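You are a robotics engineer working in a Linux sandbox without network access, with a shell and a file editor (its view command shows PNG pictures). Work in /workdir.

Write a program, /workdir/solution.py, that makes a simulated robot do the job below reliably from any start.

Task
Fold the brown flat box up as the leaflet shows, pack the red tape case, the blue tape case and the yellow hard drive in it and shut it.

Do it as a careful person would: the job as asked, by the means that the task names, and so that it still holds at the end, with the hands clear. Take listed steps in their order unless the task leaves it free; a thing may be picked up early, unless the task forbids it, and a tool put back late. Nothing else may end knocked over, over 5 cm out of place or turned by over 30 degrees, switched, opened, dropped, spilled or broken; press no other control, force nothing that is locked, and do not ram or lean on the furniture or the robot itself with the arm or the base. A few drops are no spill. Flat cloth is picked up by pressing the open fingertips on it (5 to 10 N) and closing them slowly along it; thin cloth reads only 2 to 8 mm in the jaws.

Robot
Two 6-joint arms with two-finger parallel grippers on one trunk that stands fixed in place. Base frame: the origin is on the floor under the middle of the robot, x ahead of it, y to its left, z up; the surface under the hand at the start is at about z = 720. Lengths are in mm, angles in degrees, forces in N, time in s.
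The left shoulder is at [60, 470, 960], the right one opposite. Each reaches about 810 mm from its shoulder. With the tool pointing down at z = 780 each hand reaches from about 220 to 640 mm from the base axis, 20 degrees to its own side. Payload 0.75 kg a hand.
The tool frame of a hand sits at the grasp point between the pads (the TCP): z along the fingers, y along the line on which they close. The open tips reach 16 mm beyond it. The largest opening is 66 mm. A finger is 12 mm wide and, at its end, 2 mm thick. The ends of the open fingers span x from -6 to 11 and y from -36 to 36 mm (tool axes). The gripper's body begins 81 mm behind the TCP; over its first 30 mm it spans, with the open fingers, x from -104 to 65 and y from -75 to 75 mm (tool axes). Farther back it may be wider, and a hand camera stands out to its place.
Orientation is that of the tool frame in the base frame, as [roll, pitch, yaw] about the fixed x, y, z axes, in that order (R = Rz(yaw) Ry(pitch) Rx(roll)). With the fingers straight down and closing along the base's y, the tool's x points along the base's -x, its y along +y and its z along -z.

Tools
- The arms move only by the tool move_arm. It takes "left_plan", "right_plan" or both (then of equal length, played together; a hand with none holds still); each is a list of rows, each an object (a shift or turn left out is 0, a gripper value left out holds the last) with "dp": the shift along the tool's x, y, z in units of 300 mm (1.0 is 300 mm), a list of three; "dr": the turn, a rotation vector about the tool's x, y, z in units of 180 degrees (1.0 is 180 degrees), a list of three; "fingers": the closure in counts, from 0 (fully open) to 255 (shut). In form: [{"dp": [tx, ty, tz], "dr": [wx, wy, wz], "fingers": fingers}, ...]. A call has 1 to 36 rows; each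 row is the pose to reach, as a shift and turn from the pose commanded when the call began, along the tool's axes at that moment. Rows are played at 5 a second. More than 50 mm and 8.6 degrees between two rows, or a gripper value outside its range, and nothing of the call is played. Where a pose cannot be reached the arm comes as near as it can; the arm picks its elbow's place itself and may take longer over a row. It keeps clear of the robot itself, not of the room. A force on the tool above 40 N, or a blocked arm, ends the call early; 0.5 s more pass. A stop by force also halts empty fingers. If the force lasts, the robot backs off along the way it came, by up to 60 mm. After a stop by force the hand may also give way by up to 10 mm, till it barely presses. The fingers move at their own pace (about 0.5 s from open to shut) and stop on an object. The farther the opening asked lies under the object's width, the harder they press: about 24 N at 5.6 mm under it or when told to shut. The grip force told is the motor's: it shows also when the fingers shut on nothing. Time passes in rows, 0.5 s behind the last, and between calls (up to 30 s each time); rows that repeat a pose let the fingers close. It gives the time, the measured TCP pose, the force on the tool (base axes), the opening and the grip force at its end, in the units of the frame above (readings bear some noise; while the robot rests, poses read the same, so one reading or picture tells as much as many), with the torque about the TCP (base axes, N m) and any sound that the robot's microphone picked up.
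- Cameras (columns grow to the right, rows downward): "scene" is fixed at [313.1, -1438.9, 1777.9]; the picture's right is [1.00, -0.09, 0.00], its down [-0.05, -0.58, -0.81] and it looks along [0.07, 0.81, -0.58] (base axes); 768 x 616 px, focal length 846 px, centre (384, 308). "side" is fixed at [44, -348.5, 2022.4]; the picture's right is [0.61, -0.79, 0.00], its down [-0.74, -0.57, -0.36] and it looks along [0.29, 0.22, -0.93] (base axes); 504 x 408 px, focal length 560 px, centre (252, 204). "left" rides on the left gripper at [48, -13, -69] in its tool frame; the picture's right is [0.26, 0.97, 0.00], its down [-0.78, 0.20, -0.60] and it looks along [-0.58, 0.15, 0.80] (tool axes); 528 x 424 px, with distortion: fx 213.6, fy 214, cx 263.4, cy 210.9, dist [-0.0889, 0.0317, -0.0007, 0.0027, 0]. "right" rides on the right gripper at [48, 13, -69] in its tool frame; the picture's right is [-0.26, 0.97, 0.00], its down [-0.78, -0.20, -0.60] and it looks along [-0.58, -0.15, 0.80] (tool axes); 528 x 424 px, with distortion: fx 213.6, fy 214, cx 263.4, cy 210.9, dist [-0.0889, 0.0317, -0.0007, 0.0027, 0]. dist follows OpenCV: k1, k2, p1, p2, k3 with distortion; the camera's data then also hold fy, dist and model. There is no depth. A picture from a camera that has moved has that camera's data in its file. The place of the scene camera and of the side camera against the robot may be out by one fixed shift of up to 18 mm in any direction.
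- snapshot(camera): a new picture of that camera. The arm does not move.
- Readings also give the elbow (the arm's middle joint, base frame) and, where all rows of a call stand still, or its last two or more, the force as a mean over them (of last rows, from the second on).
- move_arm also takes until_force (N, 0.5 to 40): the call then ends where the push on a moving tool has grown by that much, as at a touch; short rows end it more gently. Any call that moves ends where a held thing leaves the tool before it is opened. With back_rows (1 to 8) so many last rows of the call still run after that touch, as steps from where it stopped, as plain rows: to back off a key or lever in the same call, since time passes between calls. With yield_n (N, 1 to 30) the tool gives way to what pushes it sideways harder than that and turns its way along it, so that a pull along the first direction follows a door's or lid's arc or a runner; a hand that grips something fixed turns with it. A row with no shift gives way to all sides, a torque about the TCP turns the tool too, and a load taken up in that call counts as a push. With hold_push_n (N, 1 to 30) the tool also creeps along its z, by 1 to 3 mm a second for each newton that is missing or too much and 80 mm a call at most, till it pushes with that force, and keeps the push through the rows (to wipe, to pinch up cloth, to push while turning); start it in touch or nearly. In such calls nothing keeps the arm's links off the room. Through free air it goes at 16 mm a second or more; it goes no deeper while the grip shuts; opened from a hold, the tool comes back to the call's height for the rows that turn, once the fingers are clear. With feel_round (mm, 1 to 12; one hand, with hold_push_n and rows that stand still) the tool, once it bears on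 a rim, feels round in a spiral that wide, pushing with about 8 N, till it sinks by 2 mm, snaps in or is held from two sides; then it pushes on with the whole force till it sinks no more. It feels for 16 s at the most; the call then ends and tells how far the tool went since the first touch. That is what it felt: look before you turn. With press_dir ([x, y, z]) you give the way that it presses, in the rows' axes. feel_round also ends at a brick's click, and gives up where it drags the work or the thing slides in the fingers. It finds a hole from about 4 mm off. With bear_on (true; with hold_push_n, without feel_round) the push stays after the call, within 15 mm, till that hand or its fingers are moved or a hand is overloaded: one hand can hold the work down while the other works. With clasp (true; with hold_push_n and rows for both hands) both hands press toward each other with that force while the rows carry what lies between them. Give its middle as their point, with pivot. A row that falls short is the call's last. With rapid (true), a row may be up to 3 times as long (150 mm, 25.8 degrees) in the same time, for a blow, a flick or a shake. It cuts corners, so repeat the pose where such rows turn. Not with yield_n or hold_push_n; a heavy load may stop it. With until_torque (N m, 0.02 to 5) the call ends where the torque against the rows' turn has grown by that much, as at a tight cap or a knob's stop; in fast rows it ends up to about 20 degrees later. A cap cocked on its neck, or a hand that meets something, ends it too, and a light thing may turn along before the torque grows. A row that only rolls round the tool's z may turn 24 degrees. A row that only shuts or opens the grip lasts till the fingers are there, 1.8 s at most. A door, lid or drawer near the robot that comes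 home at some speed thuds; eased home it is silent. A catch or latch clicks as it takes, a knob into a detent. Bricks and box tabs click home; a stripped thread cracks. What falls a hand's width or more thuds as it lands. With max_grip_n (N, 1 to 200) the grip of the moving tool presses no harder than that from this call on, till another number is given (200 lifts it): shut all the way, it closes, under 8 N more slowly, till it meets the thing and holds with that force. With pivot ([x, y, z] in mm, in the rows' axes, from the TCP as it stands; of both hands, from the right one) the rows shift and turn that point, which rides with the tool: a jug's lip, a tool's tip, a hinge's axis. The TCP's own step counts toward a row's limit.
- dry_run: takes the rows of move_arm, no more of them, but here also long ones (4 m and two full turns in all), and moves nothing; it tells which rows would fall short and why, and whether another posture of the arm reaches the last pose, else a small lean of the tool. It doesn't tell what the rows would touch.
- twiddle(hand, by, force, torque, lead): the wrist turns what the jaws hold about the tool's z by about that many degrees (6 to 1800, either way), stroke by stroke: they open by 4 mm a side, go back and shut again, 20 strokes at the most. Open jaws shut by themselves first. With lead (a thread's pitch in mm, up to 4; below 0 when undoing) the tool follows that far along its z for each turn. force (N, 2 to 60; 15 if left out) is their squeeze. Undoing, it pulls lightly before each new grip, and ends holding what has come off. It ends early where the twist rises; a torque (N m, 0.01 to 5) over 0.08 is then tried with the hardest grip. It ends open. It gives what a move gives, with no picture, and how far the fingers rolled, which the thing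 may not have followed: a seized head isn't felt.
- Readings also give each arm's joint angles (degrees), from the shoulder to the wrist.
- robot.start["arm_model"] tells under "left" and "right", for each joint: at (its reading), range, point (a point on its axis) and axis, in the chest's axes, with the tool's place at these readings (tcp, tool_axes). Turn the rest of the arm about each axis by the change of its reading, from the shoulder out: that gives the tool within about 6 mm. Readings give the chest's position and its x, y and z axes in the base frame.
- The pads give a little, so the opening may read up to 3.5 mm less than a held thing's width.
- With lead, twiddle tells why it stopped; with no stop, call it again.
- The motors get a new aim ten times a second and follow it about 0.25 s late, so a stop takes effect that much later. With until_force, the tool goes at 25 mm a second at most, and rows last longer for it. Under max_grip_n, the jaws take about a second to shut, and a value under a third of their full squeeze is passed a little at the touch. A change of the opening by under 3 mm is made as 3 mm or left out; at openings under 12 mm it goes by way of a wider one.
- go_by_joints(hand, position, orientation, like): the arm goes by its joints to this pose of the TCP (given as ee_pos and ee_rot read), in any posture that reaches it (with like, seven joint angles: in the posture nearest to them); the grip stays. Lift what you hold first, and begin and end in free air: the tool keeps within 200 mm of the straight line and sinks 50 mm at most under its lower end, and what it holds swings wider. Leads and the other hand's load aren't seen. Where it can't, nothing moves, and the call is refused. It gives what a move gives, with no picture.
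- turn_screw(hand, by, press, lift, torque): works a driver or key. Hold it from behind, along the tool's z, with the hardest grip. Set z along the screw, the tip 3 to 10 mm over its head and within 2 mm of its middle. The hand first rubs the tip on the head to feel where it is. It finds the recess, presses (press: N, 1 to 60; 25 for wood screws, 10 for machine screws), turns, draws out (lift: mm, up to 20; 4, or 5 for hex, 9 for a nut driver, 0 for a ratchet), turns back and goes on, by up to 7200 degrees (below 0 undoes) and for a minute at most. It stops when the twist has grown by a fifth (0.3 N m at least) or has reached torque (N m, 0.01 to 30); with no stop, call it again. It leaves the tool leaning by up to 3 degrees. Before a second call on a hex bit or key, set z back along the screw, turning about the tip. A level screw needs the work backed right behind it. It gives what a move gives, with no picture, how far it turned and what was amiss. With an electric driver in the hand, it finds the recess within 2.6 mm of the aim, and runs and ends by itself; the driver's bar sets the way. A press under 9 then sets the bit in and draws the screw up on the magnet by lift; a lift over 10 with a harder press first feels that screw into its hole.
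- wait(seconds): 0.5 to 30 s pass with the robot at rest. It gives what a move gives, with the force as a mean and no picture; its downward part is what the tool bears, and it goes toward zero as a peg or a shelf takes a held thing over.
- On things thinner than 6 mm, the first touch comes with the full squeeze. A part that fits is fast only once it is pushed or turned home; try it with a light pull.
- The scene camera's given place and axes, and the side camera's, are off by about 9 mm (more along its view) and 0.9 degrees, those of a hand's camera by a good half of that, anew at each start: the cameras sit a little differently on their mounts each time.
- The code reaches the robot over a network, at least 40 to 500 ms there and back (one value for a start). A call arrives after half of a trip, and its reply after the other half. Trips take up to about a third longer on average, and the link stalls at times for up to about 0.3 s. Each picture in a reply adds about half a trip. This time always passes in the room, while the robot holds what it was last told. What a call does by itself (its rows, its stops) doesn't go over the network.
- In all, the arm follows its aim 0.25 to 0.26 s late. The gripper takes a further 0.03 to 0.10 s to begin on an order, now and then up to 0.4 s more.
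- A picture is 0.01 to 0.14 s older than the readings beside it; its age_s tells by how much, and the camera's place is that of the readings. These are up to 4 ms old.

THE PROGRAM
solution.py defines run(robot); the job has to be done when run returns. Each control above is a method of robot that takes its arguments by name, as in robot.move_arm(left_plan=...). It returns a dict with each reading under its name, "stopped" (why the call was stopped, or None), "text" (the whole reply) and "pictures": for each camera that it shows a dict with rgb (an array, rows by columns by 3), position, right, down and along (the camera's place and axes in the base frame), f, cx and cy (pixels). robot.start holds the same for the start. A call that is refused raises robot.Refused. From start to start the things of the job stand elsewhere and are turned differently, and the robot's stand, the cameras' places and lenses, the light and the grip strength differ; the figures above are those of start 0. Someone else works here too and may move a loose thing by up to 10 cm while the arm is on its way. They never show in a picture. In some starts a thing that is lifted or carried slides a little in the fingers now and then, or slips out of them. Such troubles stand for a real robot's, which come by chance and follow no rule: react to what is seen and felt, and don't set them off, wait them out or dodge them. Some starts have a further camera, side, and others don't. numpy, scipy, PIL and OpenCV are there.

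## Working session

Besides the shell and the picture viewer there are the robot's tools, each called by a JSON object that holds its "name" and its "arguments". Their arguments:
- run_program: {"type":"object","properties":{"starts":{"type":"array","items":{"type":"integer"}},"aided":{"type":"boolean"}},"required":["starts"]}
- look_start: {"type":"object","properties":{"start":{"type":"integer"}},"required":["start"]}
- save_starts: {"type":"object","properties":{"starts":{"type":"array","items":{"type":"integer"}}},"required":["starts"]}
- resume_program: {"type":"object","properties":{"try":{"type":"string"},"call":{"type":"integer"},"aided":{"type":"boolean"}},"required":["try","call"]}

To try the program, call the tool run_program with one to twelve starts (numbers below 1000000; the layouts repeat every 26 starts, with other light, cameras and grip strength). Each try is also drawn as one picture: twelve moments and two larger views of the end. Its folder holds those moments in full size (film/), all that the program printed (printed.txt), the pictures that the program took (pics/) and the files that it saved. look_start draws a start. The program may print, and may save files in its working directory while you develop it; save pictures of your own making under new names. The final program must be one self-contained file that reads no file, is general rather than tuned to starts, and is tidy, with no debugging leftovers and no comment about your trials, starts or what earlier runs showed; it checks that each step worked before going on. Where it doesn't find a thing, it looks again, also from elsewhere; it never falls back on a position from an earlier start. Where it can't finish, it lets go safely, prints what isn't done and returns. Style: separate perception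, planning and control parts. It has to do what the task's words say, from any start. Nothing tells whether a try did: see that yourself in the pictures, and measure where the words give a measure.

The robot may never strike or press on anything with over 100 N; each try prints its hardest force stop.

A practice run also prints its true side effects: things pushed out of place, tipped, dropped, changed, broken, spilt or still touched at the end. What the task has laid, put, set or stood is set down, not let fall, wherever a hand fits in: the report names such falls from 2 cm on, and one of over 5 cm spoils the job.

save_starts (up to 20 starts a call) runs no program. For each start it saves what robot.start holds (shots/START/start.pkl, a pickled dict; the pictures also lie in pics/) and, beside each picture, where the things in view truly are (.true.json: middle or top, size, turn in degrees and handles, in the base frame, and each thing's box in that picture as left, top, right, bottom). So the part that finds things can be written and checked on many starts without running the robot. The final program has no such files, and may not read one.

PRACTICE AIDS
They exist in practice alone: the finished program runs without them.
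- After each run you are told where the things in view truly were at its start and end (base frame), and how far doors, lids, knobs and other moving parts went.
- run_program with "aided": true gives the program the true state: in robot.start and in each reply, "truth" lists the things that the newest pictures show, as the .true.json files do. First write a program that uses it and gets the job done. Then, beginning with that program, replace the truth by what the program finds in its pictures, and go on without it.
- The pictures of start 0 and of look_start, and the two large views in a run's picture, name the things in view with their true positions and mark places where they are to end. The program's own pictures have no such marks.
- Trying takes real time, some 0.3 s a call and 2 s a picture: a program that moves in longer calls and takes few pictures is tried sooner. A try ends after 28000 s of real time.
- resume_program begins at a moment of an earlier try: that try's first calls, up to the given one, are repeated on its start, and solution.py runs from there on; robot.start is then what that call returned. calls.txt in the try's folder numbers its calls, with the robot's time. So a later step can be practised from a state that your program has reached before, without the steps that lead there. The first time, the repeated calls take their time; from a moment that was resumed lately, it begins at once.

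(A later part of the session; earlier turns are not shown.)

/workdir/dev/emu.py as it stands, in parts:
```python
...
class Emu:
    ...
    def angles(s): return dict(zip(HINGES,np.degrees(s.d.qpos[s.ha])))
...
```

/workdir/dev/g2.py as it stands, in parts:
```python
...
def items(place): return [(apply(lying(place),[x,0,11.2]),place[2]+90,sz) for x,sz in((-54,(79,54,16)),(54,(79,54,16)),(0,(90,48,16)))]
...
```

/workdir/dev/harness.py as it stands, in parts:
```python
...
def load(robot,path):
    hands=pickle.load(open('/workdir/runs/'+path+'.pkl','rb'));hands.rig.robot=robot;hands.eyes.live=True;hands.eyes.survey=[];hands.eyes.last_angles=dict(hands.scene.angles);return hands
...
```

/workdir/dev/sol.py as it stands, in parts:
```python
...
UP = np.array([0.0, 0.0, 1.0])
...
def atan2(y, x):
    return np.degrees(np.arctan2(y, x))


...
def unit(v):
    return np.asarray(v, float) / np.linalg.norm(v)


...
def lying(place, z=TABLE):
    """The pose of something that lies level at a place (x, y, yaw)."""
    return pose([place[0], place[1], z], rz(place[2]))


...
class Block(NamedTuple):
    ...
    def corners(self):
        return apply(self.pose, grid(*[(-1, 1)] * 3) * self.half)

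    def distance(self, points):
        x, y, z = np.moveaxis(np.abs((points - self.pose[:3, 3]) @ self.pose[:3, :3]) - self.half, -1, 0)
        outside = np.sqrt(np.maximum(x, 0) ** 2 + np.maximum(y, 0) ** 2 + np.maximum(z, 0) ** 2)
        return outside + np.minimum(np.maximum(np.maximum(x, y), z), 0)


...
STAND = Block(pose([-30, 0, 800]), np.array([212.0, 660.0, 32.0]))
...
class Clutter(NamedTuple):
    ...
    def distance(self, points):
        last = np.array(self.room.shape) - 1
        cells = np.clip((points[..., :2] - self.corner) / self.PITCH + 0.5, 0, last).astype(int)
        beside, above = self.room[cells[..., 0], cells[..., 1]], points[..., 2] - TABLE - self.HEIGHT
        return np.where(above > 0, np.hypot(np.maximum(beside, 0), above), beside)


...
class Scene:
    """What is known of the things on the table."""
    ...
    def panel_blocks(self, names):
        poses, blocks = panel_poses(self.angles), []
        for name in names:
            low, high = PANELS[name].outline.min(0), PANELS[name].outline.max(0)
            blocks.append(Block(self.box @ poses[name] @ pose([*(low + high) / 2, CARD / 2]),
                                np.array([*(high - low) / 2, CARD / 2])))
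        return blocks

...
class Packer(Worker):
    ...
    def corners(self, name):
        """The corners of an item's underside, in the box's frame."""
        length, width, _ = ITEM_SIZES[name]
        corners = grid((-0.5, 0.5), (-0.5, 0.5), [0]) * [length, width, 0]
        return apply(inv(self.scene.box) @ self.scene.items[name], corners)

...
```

```bash
cd /workdir/runs; for d in 06[6-9]_* 07[0-4]_*; do f=$d/printed.txt; [ -f $f ] || continue; x=$(grep -E '^[0-9]+ t[0-9]+ .*\*ba=' $f | sed 's/^[0-9]* t[0-9]* //; s/ERR\[[^]]*\]//' | tr '\n' '|' | cut -c1-150); t=$(grep -E '\*tu=' $f | grep -v '\*ba' | tail -1 | grep -o '\*tu=[0-9()]*'); [ -n "$x" ] && echo "$d $t :: $x"; done
```

```text
069_start39 *tu=61 :: *ba=31 *li=-1   |*ba=87 *li=91(95) *tu=68(84)   |
069_start40 *tu=50 :: *ba=33 *li=0   |*ba=87 *li=91(95) *tu=29(82) rbe=81(89)   |
069_start45 *tu=57 :: *ba=31 *li=2   |*ba=89 *li=91 *tu=62(84) rbe=71(89)   |
069_start50 *tu=61 :: *ba=35 *li=-5(0)   |*ba=87 *li=95 *tu=64(84)   |
069_start51 *tu=54 :: *ba=32 *li=0   |*ba=87 *li=95 *tu=61(84)   |
073_start53 *tu=55 :: *ba=33 *li=0   |*ba=88 *li=95 *tu=62(84)   |
073_start55 *tu=55 :: *ba=34 *li=-1 lbe=93   |*ba=88 *li=95 *tu=64(84)   |
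073_start58 *tu=55 :: *ba=26 *li=1   |*ba=87 *li=96 *tu=61(84)   |
073_start59 *tu=54 :: *ba=37(33) *li=-4   |*ba=87 *li=95 *tu=65(84) lbe=72(89)   |
073_start60 *tu=56 :: *ba=33 *li=-2   |*ba=86 *li=96 *tu=64(84)   |
073_start62 *tu=54 :: *ba=35 *li=-3   |*ba=87 *li=95 *tu=64(84)   |
073_start63 *tu=56 :: *ba=34 *li=-2   |*ba=87 *li=96 *tu=73(84)   |
073_start64 *tu=54 :: *ba=33 *li=-0   |*ba=87 *li=95 *tu=62(84)   |
073_start67 *tu=52 :: *ba=26 *li=0   |*ba=87 *li=96 *tu=88   |
074_start54 *tu=57 :: *ba=36 *li=-5(-0)   |*ba=87 *li=96 *tu=62(84)   |
074_start57 *tu=49 :: *ba=36 *li=-6(0)   |*ba=87 *li=96 *tu=62(82)   |
074_start61 *tu=55 :: *ba=33 *li=-1   |*ba=88 *li=95 *tu=66(84) lbe=80(89)   |
074_start68 *tu=53(58) :: *ba=35 *li=-3   |*ba=87 *li=95 *tu=64(84)   |
074_start69 *tu=56 :: *ba=31 *li=1 rbe=96(86)   |*ba=87 *li=95 *tu=82   |
074_start70 *tu=57(61) :: *ba=33 *li=-0   |*ba=87 *li=95 *tu=63(82)   |
074_start72 *tu=60 :: *ba=37 *li=2 lbe=96   |*ba=87 *li=94 *tu=64(84) lbe=72(89)   |
074_start73 *tu=57 :: *ba=36 *li=-3   |*ba=87 *li=94 *tu=65(84)   |
074_start75 *tu=53(58) :: *ba=34 *li=-4   |*ba=87 *li=96 *tu=62(84)  DOUBT |*ba=87 *li=95 *tu=63(84)   |
074_start82 *tu=58 :: *ba=26 *li=0   |*ba=87 *li=95 *tu=63(84)   |
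```

```bash
cd /workdir; cat src/45_eyes.py | sed -n '95,237p'
```

```text
    def begin_survey(self):
        """Forgets the pictures so far, and starts again from new ones."""
        self.survey, self.calibration.sightings = [self.shot(name) for name in self.calibration.mounts], []

    def survey_views(self, hidden=()):
        """The views of the look round, without some panels. They come one at a time, as they fill much memory."""
        for view in map(self.view, self.survey):
            if hidden:
                view.hide([block.corners for block in self.scene.panel_blocks(hidden)], 4)
            yield view

    def learn_grey(self, shot):
        """Notes the tint that a camera gives the table, which is the least warm of the large things on it."""
        view = self.view(shot)
        pixels = view.project(grid(range(230, 700, 10), range(-500, 350, 10), [TABLE]))
        pixels = pixels[view.sample(view.known * view.lit, pixels) > 0.95].astype(int)
        if len(pixels) > 200:
            tints = view.tint[pixels[:, 1], pixels[:, 0]] + np.median(self.greys[shot.name] or [np.zeros(2)], 0)
            coolest = tints[np.argsort(tints.sum(1))][len(tints) // 20:len(tints) * 2 // 5]
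            self.greys[shot.name].append(np.median(coolest, 0))

    def find_blank(self):
        """Searches the whole table for the flat blank and for the leaflet. Tells whether the blank is there."""
        views, shape, x = [self.view(shot) for shot in self.survey], BoxShape(), BoxShape.numbers(Scene())
        x[:3] = 450, -100, 180
        self.scene.box = lying(search(shape.probes(x, views, 14), x[:3], (220, 400, 180), (15, 15, 7.5), play=2)[0])
        self.find_leaflet()
        seen = [self.calibrate(shot) for shot in self.survey]
        self.find_leaflet()
        return any(seen)

    def find_leaflet(self):
        self.scene.bystanders.pop("leaflet", None)
        if leaflet := find_leaflet(self.survey_views, place_of(self.scene.box)):
            self.scene.bystanders["leaflet"] = leaflet

    def sight_blank(self, shot):
        """The pose of a picture's camera in the blank's frame, and the fit that gave it."""
        view, shape = self.view(shot), BoxShape()
        spans = (54, 54, 8) if shot.name in SIDES else (135, 135, 8)
        x, _ = find_box(shape, [view], BoxShape.numbers(self.scene), spans)
        view.slack = np.repeat([30, 5] if shot.name in SIDES else [20, 1], 3)
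        found = fit(shape, [view], x, np.full(len(x), 1e-3), (16, 10, 6, 3, 2))
        return inv(lying(x[:3])) @ found.cameras[0], found

    def calibrate(self, shot):
        """Improves the calibration by a picture of the flat blank. Tells whether the picture showed it."""
        seen, found = self.sight_blank(shot)
        if found.found < max(50, 0.55 * found.sought):
            return False
        self.calibration.add(shot.name, shot.joints, seen, found.information[-6:, -6:])
        self.scene.box = self.calibration.solve(self.scene.box)
        for side, arm in self.rig.arms.items():
            arm.offset = self.calibration.offset(side)
        self.learn_grey(shot)
        return True

    def calibrate_by(self, *cameras):
        for name in cameras:
            self.survey.append(self.shot(name))
            self.calibrate(self.survey[-1])

    def calibrated(self):
        return all(self.calibration.count(side) >= 4 for side in SIDES)

    def blank_stayed(self):
        """Whether the blank lies in the same place in all pictures from each fixed camera."""
        for name in self.fixed:
            views, x = [self.view(shot) for shot in self.survey if shot.name == name], BoxShape.numbers(self.scene)
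            finds = [find_box(BoxShape(), [view], x, (110, 110, 24)) for view in views]
            places = [numbers[:3] for numbers, score in finds if score > 25]
            if places and np.ptp(places, axis=0).max() > 7:
                return False
        return True

    def map_table(self):
        """Places the leaflet, the items and the other things from all the pictures of the look round."""
        self.survey = [shot for shot in self.survey if self.calibration.count(shot.name)]
        self.find_leaflet()
        colourful = lambda view: sum((colour * view.known).sum() ** 0.5 for colour in view.colours.values())
        views = heapq.nlargest(5, (view for view in self.survey_views() if view.name in SIDES), key=colourful)
        views += map(self.view, {shot.name: shot for shot in self.survey if shot.name in self.fixed}.values())
        for name in ITEM_SIZES:
            self.place_item(name, views)
        self.scene.edge = find_edge(self.survey_views(PANELS))
        self.scene.bystanders.update(find_bystanders(self.survey_views(PANELS), self.scene))

    # ---- the box

    def check_box(self, views):
        """Measures the box's place. Tells whether the views show it folded as it was."""
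        found = locate_box(views, BoxShape.numbers(self.scene), NAMES)
        if found:
            self.scene.move_box(lying(found.x[:3]))
        return bool(found)

    def study_box(self, views, touched, wide=False):
        """Measures the box's place and its creases. Tells whether the views leave no doubt about those touched."""
        scene, x = self.scene, BoxShape.numbers(self.scene)
        scene.worked |= {name for name in CREASES for other in touched
                         if other in (name, PANELS[name].parent) or name == PANELS[other].parent}
        if wide:
            x, _ = find_box(BoxShape(), views, x, (216, 216, 100))
        steady = [name for name in NAMES if name not in carried_by(*touched)]
        found = locate_box(views, x, steady) or locate_box(views, x, NAMES) or wide and locate_box(views, x, BODY)
        self.box_lost = not found
        if not found:
            return False
        guesses = [np.array([*found.x[:3], *angles.values()]) for angles in self.likely_angles(touched)]
        loose = (scene.worked - scene.fast).union(touched)
        x, lead = read_creases(seen_by(views, found), guesses, touched, loose)
        spread = np.array([3, 3, 1] + [6 if name in loose else 0.1 for name in CREASES])
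        found = fit(BoxShape(), views, x, spread, (4, 2, 2))
        scene.move_box(lying(found.x[:3]))
        scene.angles.update(zip(CREASES, found.x[3:]))
        self.last_angles = dict(scene.angles)
        return lead > 3

    def likely_angles(self, touched):
        """How the creases may rest after some were worked on: as expected, as before, or in between."""
        expected = self.scene.angles
        if touched == FRONT:
            return [expected] + [{**expected, **dict(zip(FRONT, rest))} for rest in FRONT_RESTS]
        return [{name: angle + (self.last_angles[name] - angle) * share for name, angle in expected.items()}
                for share in ((0, 0.5, 1) if len(touched) > 1 else (0,))]

    # ---- the items

    def place_item(self, name, views):
        """Finds an item near where it was, or else anywhere on the table. Tells whether the views show it."""
        if name in self.scene.packed:
            self.check_box(views)
        scene, shape = self.scene, ItemShape(name, BoxShape.poses(BoxShape.numbers(self.scene)))
        last = [place_of(scene.items[name])] if name in scene.items else []
        for middle, spans in [(place[:2], (40, 40)) for place in last] + [((470, -40), (280, 500))]:
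            found = shape.find(views, last, middle, spans)
            support = CARD if scene.within_box(found.x) else BOARD * (found.x[3] > TABLE + 4)
            found = shape.levelled(views, found, TABLE + support)
            if shape.shown(views, found):
                turned = any(abs(wrap(found.x[2] - place[2])) > 90 for place in last)
                scene.set_item(name, shape.poses(found.x)[0] @ pose(R=rz(180 * turned)))
                return True
        return False
```

```bash
cd /workdir/dev; export OMP_NUM_THREADS=1 OPENBLAS_NUM_THREADS=1; cat > /tmp/c2.py <<'E'
from sol import *
import json
np.set_printoptions(precision=1,suppress=True)
j=json.load(open('/workdir/runs/075_start129/pics/663_scene.json'));print({k:v for k,v in j.items()})
C=np.array(j['position']);R=np.array([j['right'],j['down'],j['along']]).T
def ray(u,v,z):
    d=R@np.array([(u-j['cx'])/j['f'],(v-j['cy'])/j['f'],1]);return C+d*(z-C[2])/d[2]
# picture 618: corners of the tray
P=lambda x,y,col,row:(230+(x-495*col)/1.5,200+(y-360*row)/1.5)
a=ray(*P(567,300,1,0),720);b=ray(*P(742,311,1,0),720)
print(a,b)
y=unit(b-a);x=np.cross(y,UP);mid=(a+b)/2-x*103
print('box',mid,atan2(x[1],x[0]))
s=Scene(box=lying([mid[0],mid[1],atan2(x[1],x[0])]));s.angles.update(tuck=50)
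s.angles['left wing']=s.angles['right wing']=90
for ang in range(0,91,10):
    s.angles['back']=ang
    print(ang,[ (n,round(STAND.distance(b.corners).min()),b.corners[:,0].min().round()) for n,b in zip(['lid','tuck','right wing'],s.panel_blocks(['lid','tuck','right wing']))])
E
PYTHONPATH=.:$PYTHONPATH python3 /tmp/c2.py
```

```text
{'position': [-344.7, 511.1, 1563.9], 'right': [-0.6664, -0.7456, 0.0], 'down': [-0.4498, 0.402, -0.7976], 'along': [0.5947, -0.5315, -0.6032], 'f': 846.2, 'cx': 384.0, 'cy': 308.0, 'age_s': 0.104}
[425.   28.7 720. ] [301.4 -86.8 720. ]
box [ 433.5 -104.3  720. ] 133.05112125373086
0 [('lid', 45, np.float64(175.0)), ('tuck', 17, np.float64(160.0)), ('right wing', 11, np.float64(178.0))]
10 [('lid', 13, np.float64(177.0)), ('tuck', -16, np.float64(166.0)), ('right wing', 2, np.float64(180.0))]
20 [('lid', 1, np.float64(183.0)), ('tuck', -5, np.float64(177.0)), ('right wing', 4, np.float64(186.0))]
30 [('lid', 11, np.float64(193.0)), ('tuck', 14, np.float64(191.0)), ('right wing', 14, np.float64(196.0))]
40 [('lid', 26, np.float64(207.0)), ('tuck', 29, np.float64(209.0)), ('right wing', 28, np.float64(209.0))]
50 [('lid', 52, np.float64(223.0)), ('tuck', 55, np.float64(226.0)), ('right wing', 52, np.float64(225.0))]
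60 [('lid', 78, np.float64(242.0)), ('tuck', 81, np.float64(245.0)), ('right wing', 78, np.float64(244.0))]
70 [('lid', 104, np.float64(264.0)), ('tuck', 107, np.float64(267.0)), ('right wing', 102, np.float64(265.0))]
80 [('lid', 123, np.float64(287.0)), ('tuck', 131, np.float64(290.0)), ('right wing', 122, np.float64(287.0))]
90 [('lid', 128, np.float64(310.0)), ('tuck', 152, np.float64(314.0)), ('right wing', 128, np.float64(310.0))]
```

```bash
cd /workdir; cat src/50_motions.py
```

```text
# ======================================================================================================
# Planning: the motions of the hands, in the frame of the thing they work on
# ======================================================================================================

NO_PUSH = np.zeros(3)
HOVER = 55.0


class Key(NamedTuple):
    """A moment of a motion: the tool's pose, its opening, and the force that the tip at tool y = 'at' exerts."""
    pose: np.ndarray
    gap: float
    push: np.ndarray = NO_PUSH
    at: float = 0.0

    def moved(self, T):
        return self._replace(pose=T @ self.pose, push=T[:3, :3] @ self.push)

    def above(self, height):
        return self._replace(pose=raised(self.pose, height), push=NO_PUSH)

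    def pressing(self, force):
        return self._replace(push=-UP * force)

    def toward(self, other, t):
        return Key(blend(self.pose, other.pose, t), *(a + (b - a) * t for a, b in zip(self[1:], other[1:])))


def backed_off(key, distance):
    return Key(key.pose @ pose([0, 0, -distance]), key.gap)


class Plan(NamedTuple):
    """One way to do a step: the hand, the keys it passes (the first is where it hovers), what made them, and
    the panels that it must not touch."""
    side: str
    keys: list
    cost: float = 0.0
    style: object = None
    avoid: tuple = ()


class Jaws(NamedTuple):
    """Open jaws across a crease. Points are (out, up) from the crease; a positive tilt leans the hand inward."""
    crease: np.ndarray
    flip: int
    lean: float

    def inner_at(self, point, tilt, gap, push=(0, 0)):
        across = np.array([cos(tilt), 0, sin(tilt)])
        middle = np.array([point[0], 0, point[1] + 6 * abs(sin(self.lean))]) + across * gap / 2
        R = axes([sin(tilt), 0, -cos(tilt)], across * self.flip) @ ry(self.lean * self.flip)
        return Key(tips_at(middle, R), gap, np.array([push[0], 0.0, push[1]]), -self.flip * gap / 2).moved(self.crease)

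    def outer_at(self, point, tilt, gap, push=(0, 0)):
        return self.inner_at(np.subtract(point, gap * heading(tilt)), tilt, gap, push)._replace(at=self.flip * gap / 2)

    def between(self, inner, outer, press=0.0):
        span = np.subtract(outer, inner)
        return self.inner_at(inner, atan2(span[1], span[0]), np.linalg.norm(span), (0, -press))


def jaw_styles(crease, alongs, leans=(0, 15, -15)):
    """The ways to set jaws across a crease, each with its cost; the first place along it is the best."""
    for along, flip, lean in itertools.product(alongs, (1, -1), leans):
        yield Jaws(crease_frame(crease, along), flip, lean), abs(along - alongs[0]) / 15 + abs(lean) / 3


def on_flap(radius, angle):
    """A point of a flap's outer face."""
    return np.array([0, CARD / 2]) + radius * heading(angle) + CARD / 2 * heading(angle - 90)


# ---- one flap, one hand: the inner fingertip holds the box down and the outer one turns the flap

PRESS, LIGHT_PRESS = 19.0, 11.0
FLAT = 10.0         # up to this angle a flap's edge has to be pinched at the very tip
MOST_TILT = 49.0
FLAP_PLACES = {"side": (0, 30, -30), "wing": (205,), "tuck": (0, 40, -40), "top": (0, 20, -20)}


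def flap_start(jaws, length, rest):
    """Jaws round a flap: one tip inside the crease, the other at the table beyond the flap's edge."""
    outer = on_flap(length, rest)[0] + 5
    if rest <= FLAT:
        return jaws.between((-7, CARD), (outer, 0))
    return jaws.between((max(outer - 64, -length), CARD), (outer, 2))


def flap_roll(jaws, length, rest, gap, end):
    """The hand rolls about the inner tip and closes, so that the flap's edge keeps its place on the outer finger.

    'gap' is the opening at which that finger meets the edge. Gives the keys of the roll by the flap's angle.
    """
    inner = np.array([on_flap(length, rest)[0] - gap, CARD])
    first, end = length * sin(rest) - 2 * (rest > FLAT), rest + 46 if rest <= FLAT else end
    keys, tilt = {}, 0.0
    for angle in np.linspace(rest, end, int((end - rest) / 5) + 2):
        span = on_flap(length, angle) - inner
        depth = np.interp(angle, [rest, rest + 50], [first, min(first, -0.75 * inner[0], 0.35 * length)])
        sticking = atan2(span[1], span[0]) - np.degrees(np.arcsin(min(depth / np.linalg.norm(span), 1)))
        if sticking > MOST_TILT and angle < 98:
            break
        tilt = min(max(sticking, tilt), MOST_TILT) if keys else sticking
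        gap, normal = span @ heading(tilt) - 0.078 * (span @ heading(tilt + 90)), heading(angle - 90)
        if angle - tilt > 80:
            gap = max(gap, (on_flap(0, angle) - inner) @ normal / (heading(tilt) @ normal))
        keys[angle] = jaws.inner_at(inner, tilt, gap, (-4, -PRESS - 2) if rest <= FLAT else (0, -PRESS))
    return keys


def flap_release(jaws, tool, gap):
    """From a tool pose and opening, the jaws open and right themselves while the inner tip holds the box.

    A fingertip that is lifted off at a steep slant takes the card along. The fingers are quicker than the arm,
    so each opening comes one key late.
    """
    inner, outer = apply(inv(jaws.crease) @ tool, TIP + np.outer([-1, 1], [0, jaws.flip * max(gap, 1) / 2, 0]))
    tilt, steps = atan2(*(outer - inner)[[2, 0]]), np.linspace(0, 1, int(OPEN - gap) // 7 + 3)
    keys = [jaws.inner_at((inner[0], CARD), np.interp(t, [0.4, 1], [tilt, min(tilt, 28)]), gap + (OPEN - gap) * t,
                          (0, -LIGHT_PRESS)) for t in steps]
    return [key._replace(gap=earlier.gap) for earlier, key in zip(keys[:1] + keys, keys + keys[-1:])]


def flap_plans(name, rest, end):
    length = flap_length(name)
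    for jaws, cost in jaw_styles(name, FLAP_PLACES[name.split()[-1]]):
        start = flap_start(jaws, length, rest)
        roll = list(flap_roll(jaws, length, rest, start.gap - 5, end).values())
        free = flap_release(jaws, roll[-1].pose, roll[-1].gap)[-1]
        keys = [start.above(HOVER), start, *roll[::-5][::-1], free.above(HOVER)]
        yield from (Plan(side, keys, cost, jaws) for side in SIDES)


# ---- shut fingers as a stick: to hold the box down, to drag it, to shut the lid

def stick_styles(tilts, spins=(0, 90, 180, 270), bearings=range(0, 360, 45)):
    """Orientations of a shut hand that leans by a tilt toward a bearing, each with its cost."""
    for tilt in tilts:
        for bearing, spin in itertools.product(bearings if tilt else (0, 45), spins):
            yield rz(bearing) @ ry(tilt) @ DOWN @ rz(spin), tilt / 10


def stick_on(point, R):
    """A shut hand whose tip just touches this point of a level face."""
    return Key(tips_at(np.asarray(point, float) + UP * 6 * abs(R[2, 0]), R), 0.0)


HOLD = 13.0


def hold_plans(places, sides=SIDES):
    """A stick on the box's floor, or on its front while that lies flat. The first place is the best."""
    for place in places:
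        rank = np.linalg.norm(np.subtract(place, places[0])) / 25
        for R, cost in stick_styles((0, 22, 38)):
            key, walls = stick_on([*place, CARD], R), WALLS[:2 if place[1] < -70 else None]
            yield from (Plan(side, [key.above(HOVER + 15), key], cost + rank, None, walls) for side in sides)


HOLDS = list(hold_plans([(0, 0), (0, -40), (0, 45), (45, 0), (-45, 0), (50, -35), (-50, -35)]))
FRONT_HOLDS = [plan._replace(cost=plan.cost + 5)
               for plan in hold_plans([(0, -98), (0, -145), (50, -145), (-50, -145)], ["left"])]
REAR_HOLDS = list(hold_plans([(0, 30), (0, 48), (40, 40), (-40, 40)], ["right"]))
FLOOR_HANDLES = [plan for plan in hold_plans([(0, 0), (60, 0)]) if plan.cost < 3.5]


# ---- an ear: jaws astride it turn with it. They push it low down, or the side wall would tip and jam it

EAR_END = 128.0


def ear_way(name, style, angles):
    across, along = -1 if "left" in name else 1, -1 if "front" in name else 1
    (lean, flip), keys = style, []
    outward = lambda angle: np.array([across * cos(angle), along * sin(angle), 0])
    for angle in angles:
        R = lean @ axes(-UP, flip * outward(min(max(angle, 0.4 * angle - 5), 15 + 0.66 * angle)))
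        gap = np.interp(angle, [-20, 20, 60, 100], [42, 28, 26, max(14, 44 * np.hypot(*lean[:2, 2]))])
        corner = np.array([101.5 * across, 73.2 * along, 9 + 6 * abs(R[2, 0])])
        outer = corner + 43 * outward(angle + 90) + 1.5 * outward(angle)
        keys.append(Key(tips_at(outer - flip * R[:, 1] * gap / 2, R), gap))
    return keys


def ear_plans(name, start):
    across, along = -1 if "left" in name else 1, -1 if "front" in name else 1
    for tilt, slant, flip in itertools.product((0, 15, 26, 35), (0, -15, -30, 12), (1, -1)):
        lean = from_rotvec(tilt * np.cross(UP, [across * sin(slant), along * cos(slant), 0]))
        keys = ear_way(name, (lean, flip), np.linspace(start, EAR_END, 5))
        keys = [keys[0].above(HOVER + 10), *keys, keys[2].above(HOVER + 10)]
        if tilt or not slant:
            yield from (Plan(side, keys, tilt / 10 + abs(slant) / 20, (lean, flip)) for side in SIDES)


# ---- a front ear has to stand square, or it rides on the front wall and levers its side out. Jaws across the side
# draw it round, and press it against that side

def ear_pinch(jaws, rest, gap):
    clear = 99 + 45 * cos(rest) / sin(rest) + 20 * abs(sin(jaws.lean))
    stops = [(max(clear, 95), -34, 0, 54), (70, -32, 0, 50), (48, -22, 4, 34), (48, -gap, 10, gap)]
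    return [jaws.inner_at((out, 20), tilt, opening).moved(pose([0, -along, 0])) for along, out, tilt, opening in stops]


def ear_pinch_plans(name, rest):
    for jaws, cost in jaw_styles(PANELS[name].parent, (0,), (0, 14, -14, 26, -26)):
        keys = ear_pinch(jaws, rest, 14)
        yield from (Plan(side, [keys[0].above(HOVER), *keys, keys[1].above(HOVER)], cost, jaws) for side in SIDES)


# ---- a back ear has to stand square, or the back wall catches under it. A stick bends it on, once the sides are fast

SQUARE_END = 169.0


def ear_squaring(name, R, angles):
    across = -1 if "left" in name else 1
    outward = lambda angle: np.array([across * cos(angle), sin(angle), 0])
    skin = (np.vstack([FINGER_SKIN, FINGER_SKIN * [1, -1, 1]]) - TIP) @ R.T
    skin = skin[skin[:, 2] < 19]
    return [Key(tips_at([101.5 * across, 73.2, 24] + 38 * outward(angle + 90)
                        + (CARD / 2 - (skin @ outward(angle)).min()) * outward(angle), R), 0.0) for angle in angles]


def ear_squaring_plans(name, rest):
    for R, cost in stick_styles((0, 20, 35)):
        keys = ear_squaring(name, R, np.linspace(rest - 16, SQUARE_END - 12, 4))
        keys = [keys[0].above(HOVER), *keys, keys[1].above(HOVER)]
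        yield from (Plan(side, keys, cost, R, (PANELS[name].parent,)) for side in SIDES)


# ---- the front: wall, wall top and inner wall roll over the ears

FRONT_LEANS = (0, 12, -12, 24, -24, 34, -34)


def on_inner_wall(bend, radius):
    """A point of the inner wall's outer face while the front wall stands; 'bend' is that of both upper creases."""
    return (np.array([0, CARD / 2 + 42.9]) + 6.9 * heading(90 + min(bend, 90))
            + radius * heading(90 + bend) + CARD / 2 * heading(bend))


def front_lift(jaws, top):
    """Jaws that hold the raised inner wall draw the front wall up from the table."""
    keys = []
    for angle in np.linspace(0, 60, 7):
        slope = max(top, 42) + angle * 0.8
        middle = np.array([0, CARD / 2]) + 42.9 * heading(angle) + 25 * heading(slope)
        push = min(angle, 8) * heading(angle + 90)
        keys.append(jaws.inner_at(middle - 15 * heading(slope - 90), slope - 90, 30.0, push))
    return keys


def front_lift_plans(top):
    for jaws, cost in jaw_styles("front", (0, 20, -20), FRONT_LEANS):
        keys = front_lift(jaws, top)
        yield Plan("left", [backed_off(keys[0], 60), keys[0], keys[3], keys[-1], backed_off(keys[3], 50)], cost, jaws)


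BACKING = 24.0      # the height at which a fingertip backs the standing front wall


def front_raise(jaws, rest):
    """Jaws that lean outward take the bent front between them, and the lower tip raises the wall."""
    tilt = np.interp(rest, [20, 50], [-32, -40])
    under = on_flap(41, rest) + 9 * heading(tilt)
    under[1] = max(under[1], 3.0)
    keys = [jaws.outer_at(under + back * heading(90 + tilt), tilt, OPEN) for back in (75, 20, 0)]
    for t in np.linspace(0, 1, 7):
        angle, radius = rest + (90 - rest) * t, np.interp(t, [0.3, 1], [33, BACKING])
        push = min(0.3 + 3 * t, 1) * 240 / radius * heading(angle + 90) - 4 * t * heading(angle)
        keys.append(jaws.outer_at(on_flap(radius, angle), tilt + (-52 - tilt) * t, OPEN, push))
    return keys


ROLL_PUSHES = {60: (-10, -3), 80: (-8, -7), 100: (-6, -8), 120: (-4, -7)}


def front_roll(jaws):
    """The inner tip rolls the inner wall over, while the outer one backs the front wall."""
    keys = []
    for bend, (out, up) in ROLL_PUSHES.items():
        key = jaws.between(on_inner_wall(bend, np.interp(bend, [80, 120], [27, 32])), (CARD / 2, BACKING))
        keys.append(key._replace(push=jaws.crease[:3, :3] @ [out, 0, up], at=0.0))
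    return keys


class Squeeze(NamedTuple):
    """The jaws take the rolled front near its foot, and draw the tabs over the floor into their slots.

    The inner tip has to stay on the wall's face: below the edge, the wall would wedge itself against the finger.
    """
    down: list
    shut: list
    rock: list
    seat: list

    @classmethod
    def of(cls, jaws, height=9.0):
        def key(middle, gap, push, tilt=0):
            inner = np.add(middle, [0, height]) - gap / 2 * heading(tilt)
            return jaws.inner_at(inner, tilt, gap, push)._replace(at=0.0)

        return cls([key((-17, 12), 37, (-3, -7)), key((-13, 7), 29, (0, -8)), key((-10.5, 0), 24, (0, -8))],
                   [key((-8, 0), 18, (6, 0), -2), key((-5, 0), 0, (14, 0), -6)],
                   [key((-4, 0), 0, (14, 0), 2), key((-4, 0), 0, (14, 0), -10)],
                   [key((-4, -2), 0, (4, -11), 3)])


def front_plans(rest):
    for jaws, cost in jaw_styles("front", (0,), FRONT_LEANS):
        squeeze = Squeeze.of(jaws)
        keys = front_raise(jaws, rest)[::3] + front_roll(jaws)[::2] + squeeze.down[2:] + squeeze.seat
        yield Plan("left", keys + [keys[-1].above(HOVER)], cost, jaws)


# ---- the back wall and the lid

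def lid_lift(style, angles):
    """Fingertips that pinch a wing carry the lid round the back wall's crease; the wing turns between them."""
    (across, flip, least), frame, keys = style[:3], crease_frame("back"), []
    for angle in angles:
        pinch, slope = np.array([0, CARD / 2]) + 125 * heading(angle) + 17 * heading(angle + 90), max(least, angle + 50)
        push = (3 * heading(angle) + 2.5 * heading(angle + 90)) * min(angle / 10, 1)
        R = axes([-cos(slope), 0, -sin(slope)], [0, flip, 0])
        tool = tips_at([pinch[0], -96 * across, pinch[1]], R)
        keys.append(Key(tool, 28.0, np.array([push[0], 0, push[1]])).moved(frame))
    return keys


def lid_lift_plans(rest):
    for style in itertools.product((1, -1), (1, -1), (90, 72, 108), (90, 80, 70)):
        keys = lid_lift(style, np.linspace(rest, style[3], 4))
        keys = [backed_off(keys[0], HOVER), *keys, backed_off(keys[2], 45)]
        yield from (Plan(side, keys, abs(style[2] - 90) / 15 + (90 - style[3]) / 3, style) for side in SIDES)


def on_lid(turn, radius):
    """A point of the lid's outer face; 'turn' is the bend of the back wall's crease and the lid's together."""
    return (np.array([0, CARD / 2]) + 43.1 * heading(min(turn, 90)) + radius * heading(turn)
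            + CARD / 2 * heading(turn - 90))


AJAR = 160.0        # here the wings are in, and the tuck flap can still pass over the front wall
LID_MOMENT = 320.0  # N mm


def lid_sweep(jaws, turns):
    """One fingertip takes the lid over, and slides toward its crease; the other comes to stand behind the back wall."""
    keys, tilt = [], -36
    for turn in turns:
        radius = np.interp(turn, [95, 130], [105, 45])
        gap = np.interp(turn, [105, 135], [0, (CARD / 2 + 1 - on_lid(AJAR, 45)[0]) / cos(tilt)])
        keys.append(jaws.inner_at(on_lid(turn, radius), tilt, gap, LID_MOMENT / radius * heading(turn + 90)))
    return keys


def lid_sweep_plans(rest):
    for jaws, cost in jaw_styles("back", (0,)):
        keys = lid_sweep(jaws, np.linspace(rest - 22, AJAR, 6))
        yield Plan("right", [backed_off(keys[0], 110), *keys, backed_off(keys[-1], 50)], cost, jaws)


def turn_under(jaws, tool, gap):
    """How far the lid is turned while it bears on the inner fingertip of these jaws."""
    out, _, up = apply(inv(jaws.crease) @ tool, TIP - [0, jaws.flip * gap / 2, 0])
    return atan2(up - WALL - CARD / 2, out) % 360


TUCK_TILT, TUCK_RADIUS, TUCK_IN, TUCKED = -40.0, 22.0, 103.0, 169.0


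def lid_corner(turn):
    """The tuck flap's crease, seen from the front wall's."""
    return np.array([-153.0, WALL]) + 143 * heading(180 - turn)


def on_tuck(jaws, turn, bend, spare=0.0, push=(0, 0)):
    """Jaws round the lid's corner: the outer tip is on the tuck flap, the inner one on the lid or 'spare' from it."""
    along, normal = 180 - turn - bend, heading(270 - turn)
    point = TUCK_RADIUS * heading(along) + CARD / 2 * heading(along + 90)
    gap = (TUCK_RADIUS + CARD / 2) / -(heading(TUCK_TILT) @ normal) + spare
    return jaws.outer_at(lid_corner(turn) + point, TUCK_TILT, gap, push)._replace(at=0.0)


def on_shut_lid(jaws):
    return jaws.inner_at((-26, WALL + CARD / 2), -30, 0)


def stop_plans(tuck):
    """A shut hand that bears on the front wall's top, so that the box can neither tip nor slide. It can also tuck
    the flap in and press the lid home."""
    for jaws, cost in jaw_styles("front", (0,), FRONT_LEANS[:5]):
        key = jaws.inner_at((-2, WALL + CARD / 2), TUCK_TILT, 0)
        tucking = [on_tuck(jaws, AJAR, tuck - 30, 16), on_tuck(jaws, TUCKED, TUCK_IN), on_shut_lid(jaws)]
        yield Plan("left", [key.above(HOVER), backed_off(key, 70), *tucking, key], cost, jaws)


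def lid_press_plans():
    for R, cost in stick_styles((0, 20, 35)):
        key = stick_on([0, -48, WALL + CARD / 2], R)
        yield from (Plan(side, [key.above(HOVER + 25), key], cost) for side in SIDES)


# ---- packing: the tape cases go in with room for the fingers, and are pushed apart for the drive

SLOTS = (50.0, -50.0)       # where the tape cases are set down, along the box's x
PACKED_Y = 3.0
SPREAD = 48.0
WING_ROOM = 89.0            # beyond this an item is in the way of a wing of the lid
DRAG, BOARD_DRAG = 7.0, 20.0        # the forces on an item and on the work board when they are drawn along


def item_grips():
    """The ways to take an item across its width, in its own frame, each with its cost."""
    for lean, spin in itertools.product((0, 14, -14, 26, -26, 36, -36), (0, 180)):
        yield tips_at([0, 0, 8], ry(lean) @ DOWN @ rz(spin)), abs(lean) / 8


def carrying_way(start, goal, turn):
    """The poses of an item from where it lies to where it is to lie. It goes no higher than it must."""
    a, b = np.array([*start[:3, 3], place_of(start)[2]]), np.array([*goal[:3, 3], place_of(start)[2] + turn])
    near = max(1 - 150 / np.linalg.norm(b[:2] - a[:2]), 0)
    stops = [(0, 0, a[2]), (0, 0, a[2] + 26), (near / 2, 0.4, TABLE + 46), (near, 0.8, TABLE + 60), (1, 1, TABLE + 60),
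             (1, 1, b[2])]
    return [lying([*(a + (b - a) * t)[:2], a[3] + turn * u], z) for t, u, z in stops]


def carry_plans(scene, name, goal):
    """Plans in the box's frame that take an item to a goal, which it may reach either way round."""
    start = inv(scene.box) @ scene.items[name]
    least = wrap(place_of(goal)[2] - place_of(start)[2], 180)
    for (grip, cost), turn in itertools.product(item_grips(), (least, least - 180 * np.sign(least))):
        way = [inv(scene.box) @ T @ grip for T in carrying_way(scene.items[name], scene.box @ goal, turn)]
        keys = [Key(raised(way[0], HOVER), OPEN), *(Key(T, 60.0) for T in way), Key(raised(way[-1], HOVER + 10), 60.0)]
        yield from (Plan(side, keys, cost + abs(turn) / 60, (grip, turn), ("lid", "tuck")) for side in SIDES)


def spread_plans():
    for grip, cost in item_grips():
        key = Key(lying([0, PACKED_Y, 90], CARD) @ grip, SPREAD)
        yield from (Plan(side, [key.above(HOVER + 10), key], cost, None, ("lid", "tuck")) for side in SIDES)


def item_sticks(name):
    """The ways to set a stick on an item, in its own frame, each with its cost."""
    return [(stick_on(UP * ITEM_SIZES[name][2], R), cost) for R, cost in stick_styles((0, 22, 32, 40))]


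def board_grips():
    """The ways to set open fingertips on the work board astride an item, in its frame, each with its cost."""
    return [(Key(raised(grip, 6 * abs(grip[2, 0]) - 8), OPEN), cost) for grip, cost in item_grips()]


def drag_plans(scene, name, shift, touches):
    """Plans in the box's frame that draw a hand along from one of these touches at an item."""
    start, end = (inv(scene.box) @ pose(way) @ scene.items[name] for way in (0, shift))
    for touch, cost in touches:
        first, last = touch.moved(start), touch.moved(end)
        keys = [first.above(HOVER), first, last.above(26), last.above(HOVER)]
        yield from (Plan(side, keys, cost, touch, tuple(CREASES)) for side in SIDES)


# ---- a standing wall as a handle

def wall_grip(jaws, angle):
    """Jaws astride a wall; they set it upright as they shut."""
    upright = np.clip(angle, 84, 94)
    outer = on_flap(24, upright) + (11 + 0.6 * max(upright - angle, 0)) * heading(upright - 90)
    return jaws.outer_at(outer, upright - 90, 25 + 0.6 * abs(upright - angle))


def wall_grip_plans(scene):
    for name in ("right side", "left side"):
        if scene.angles[name] > 62:
            for jaws, cost in jaw_styles(name, (0, 35, -35), (0, 20, -20)):
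                key = wall_grip(jaws, scene.angles[name])
                yield from (Plan(side, [key.above(HOVER), key], cost) for side in SIDES)


# ---- looking: the fingers hide the lower half of a hand's picture

CAMERA = np.array([48.0, 0.0, -70.0])
SIGHT = unit([-0.3, 0, 1])


def look_plans(target, distances=(250, 200), tilts=(0, 20, 38, 52)):
    """Open hands whose cameras look at a point. The style of each is the camera's place."""
    for (R, cost), distance in itertools.product(stick_styles(tilts), distances):
        eye = np.asarray(target, float) - R @ SIGHT * distance
        key = Key(pose(eye - R @ CAMERA, R), OPEN)
        yield from (Plan(side, [key], cost / 4 + (distances[0] - distance) / 25, eye, tuple(PANELS)) for side in SIDES)
```

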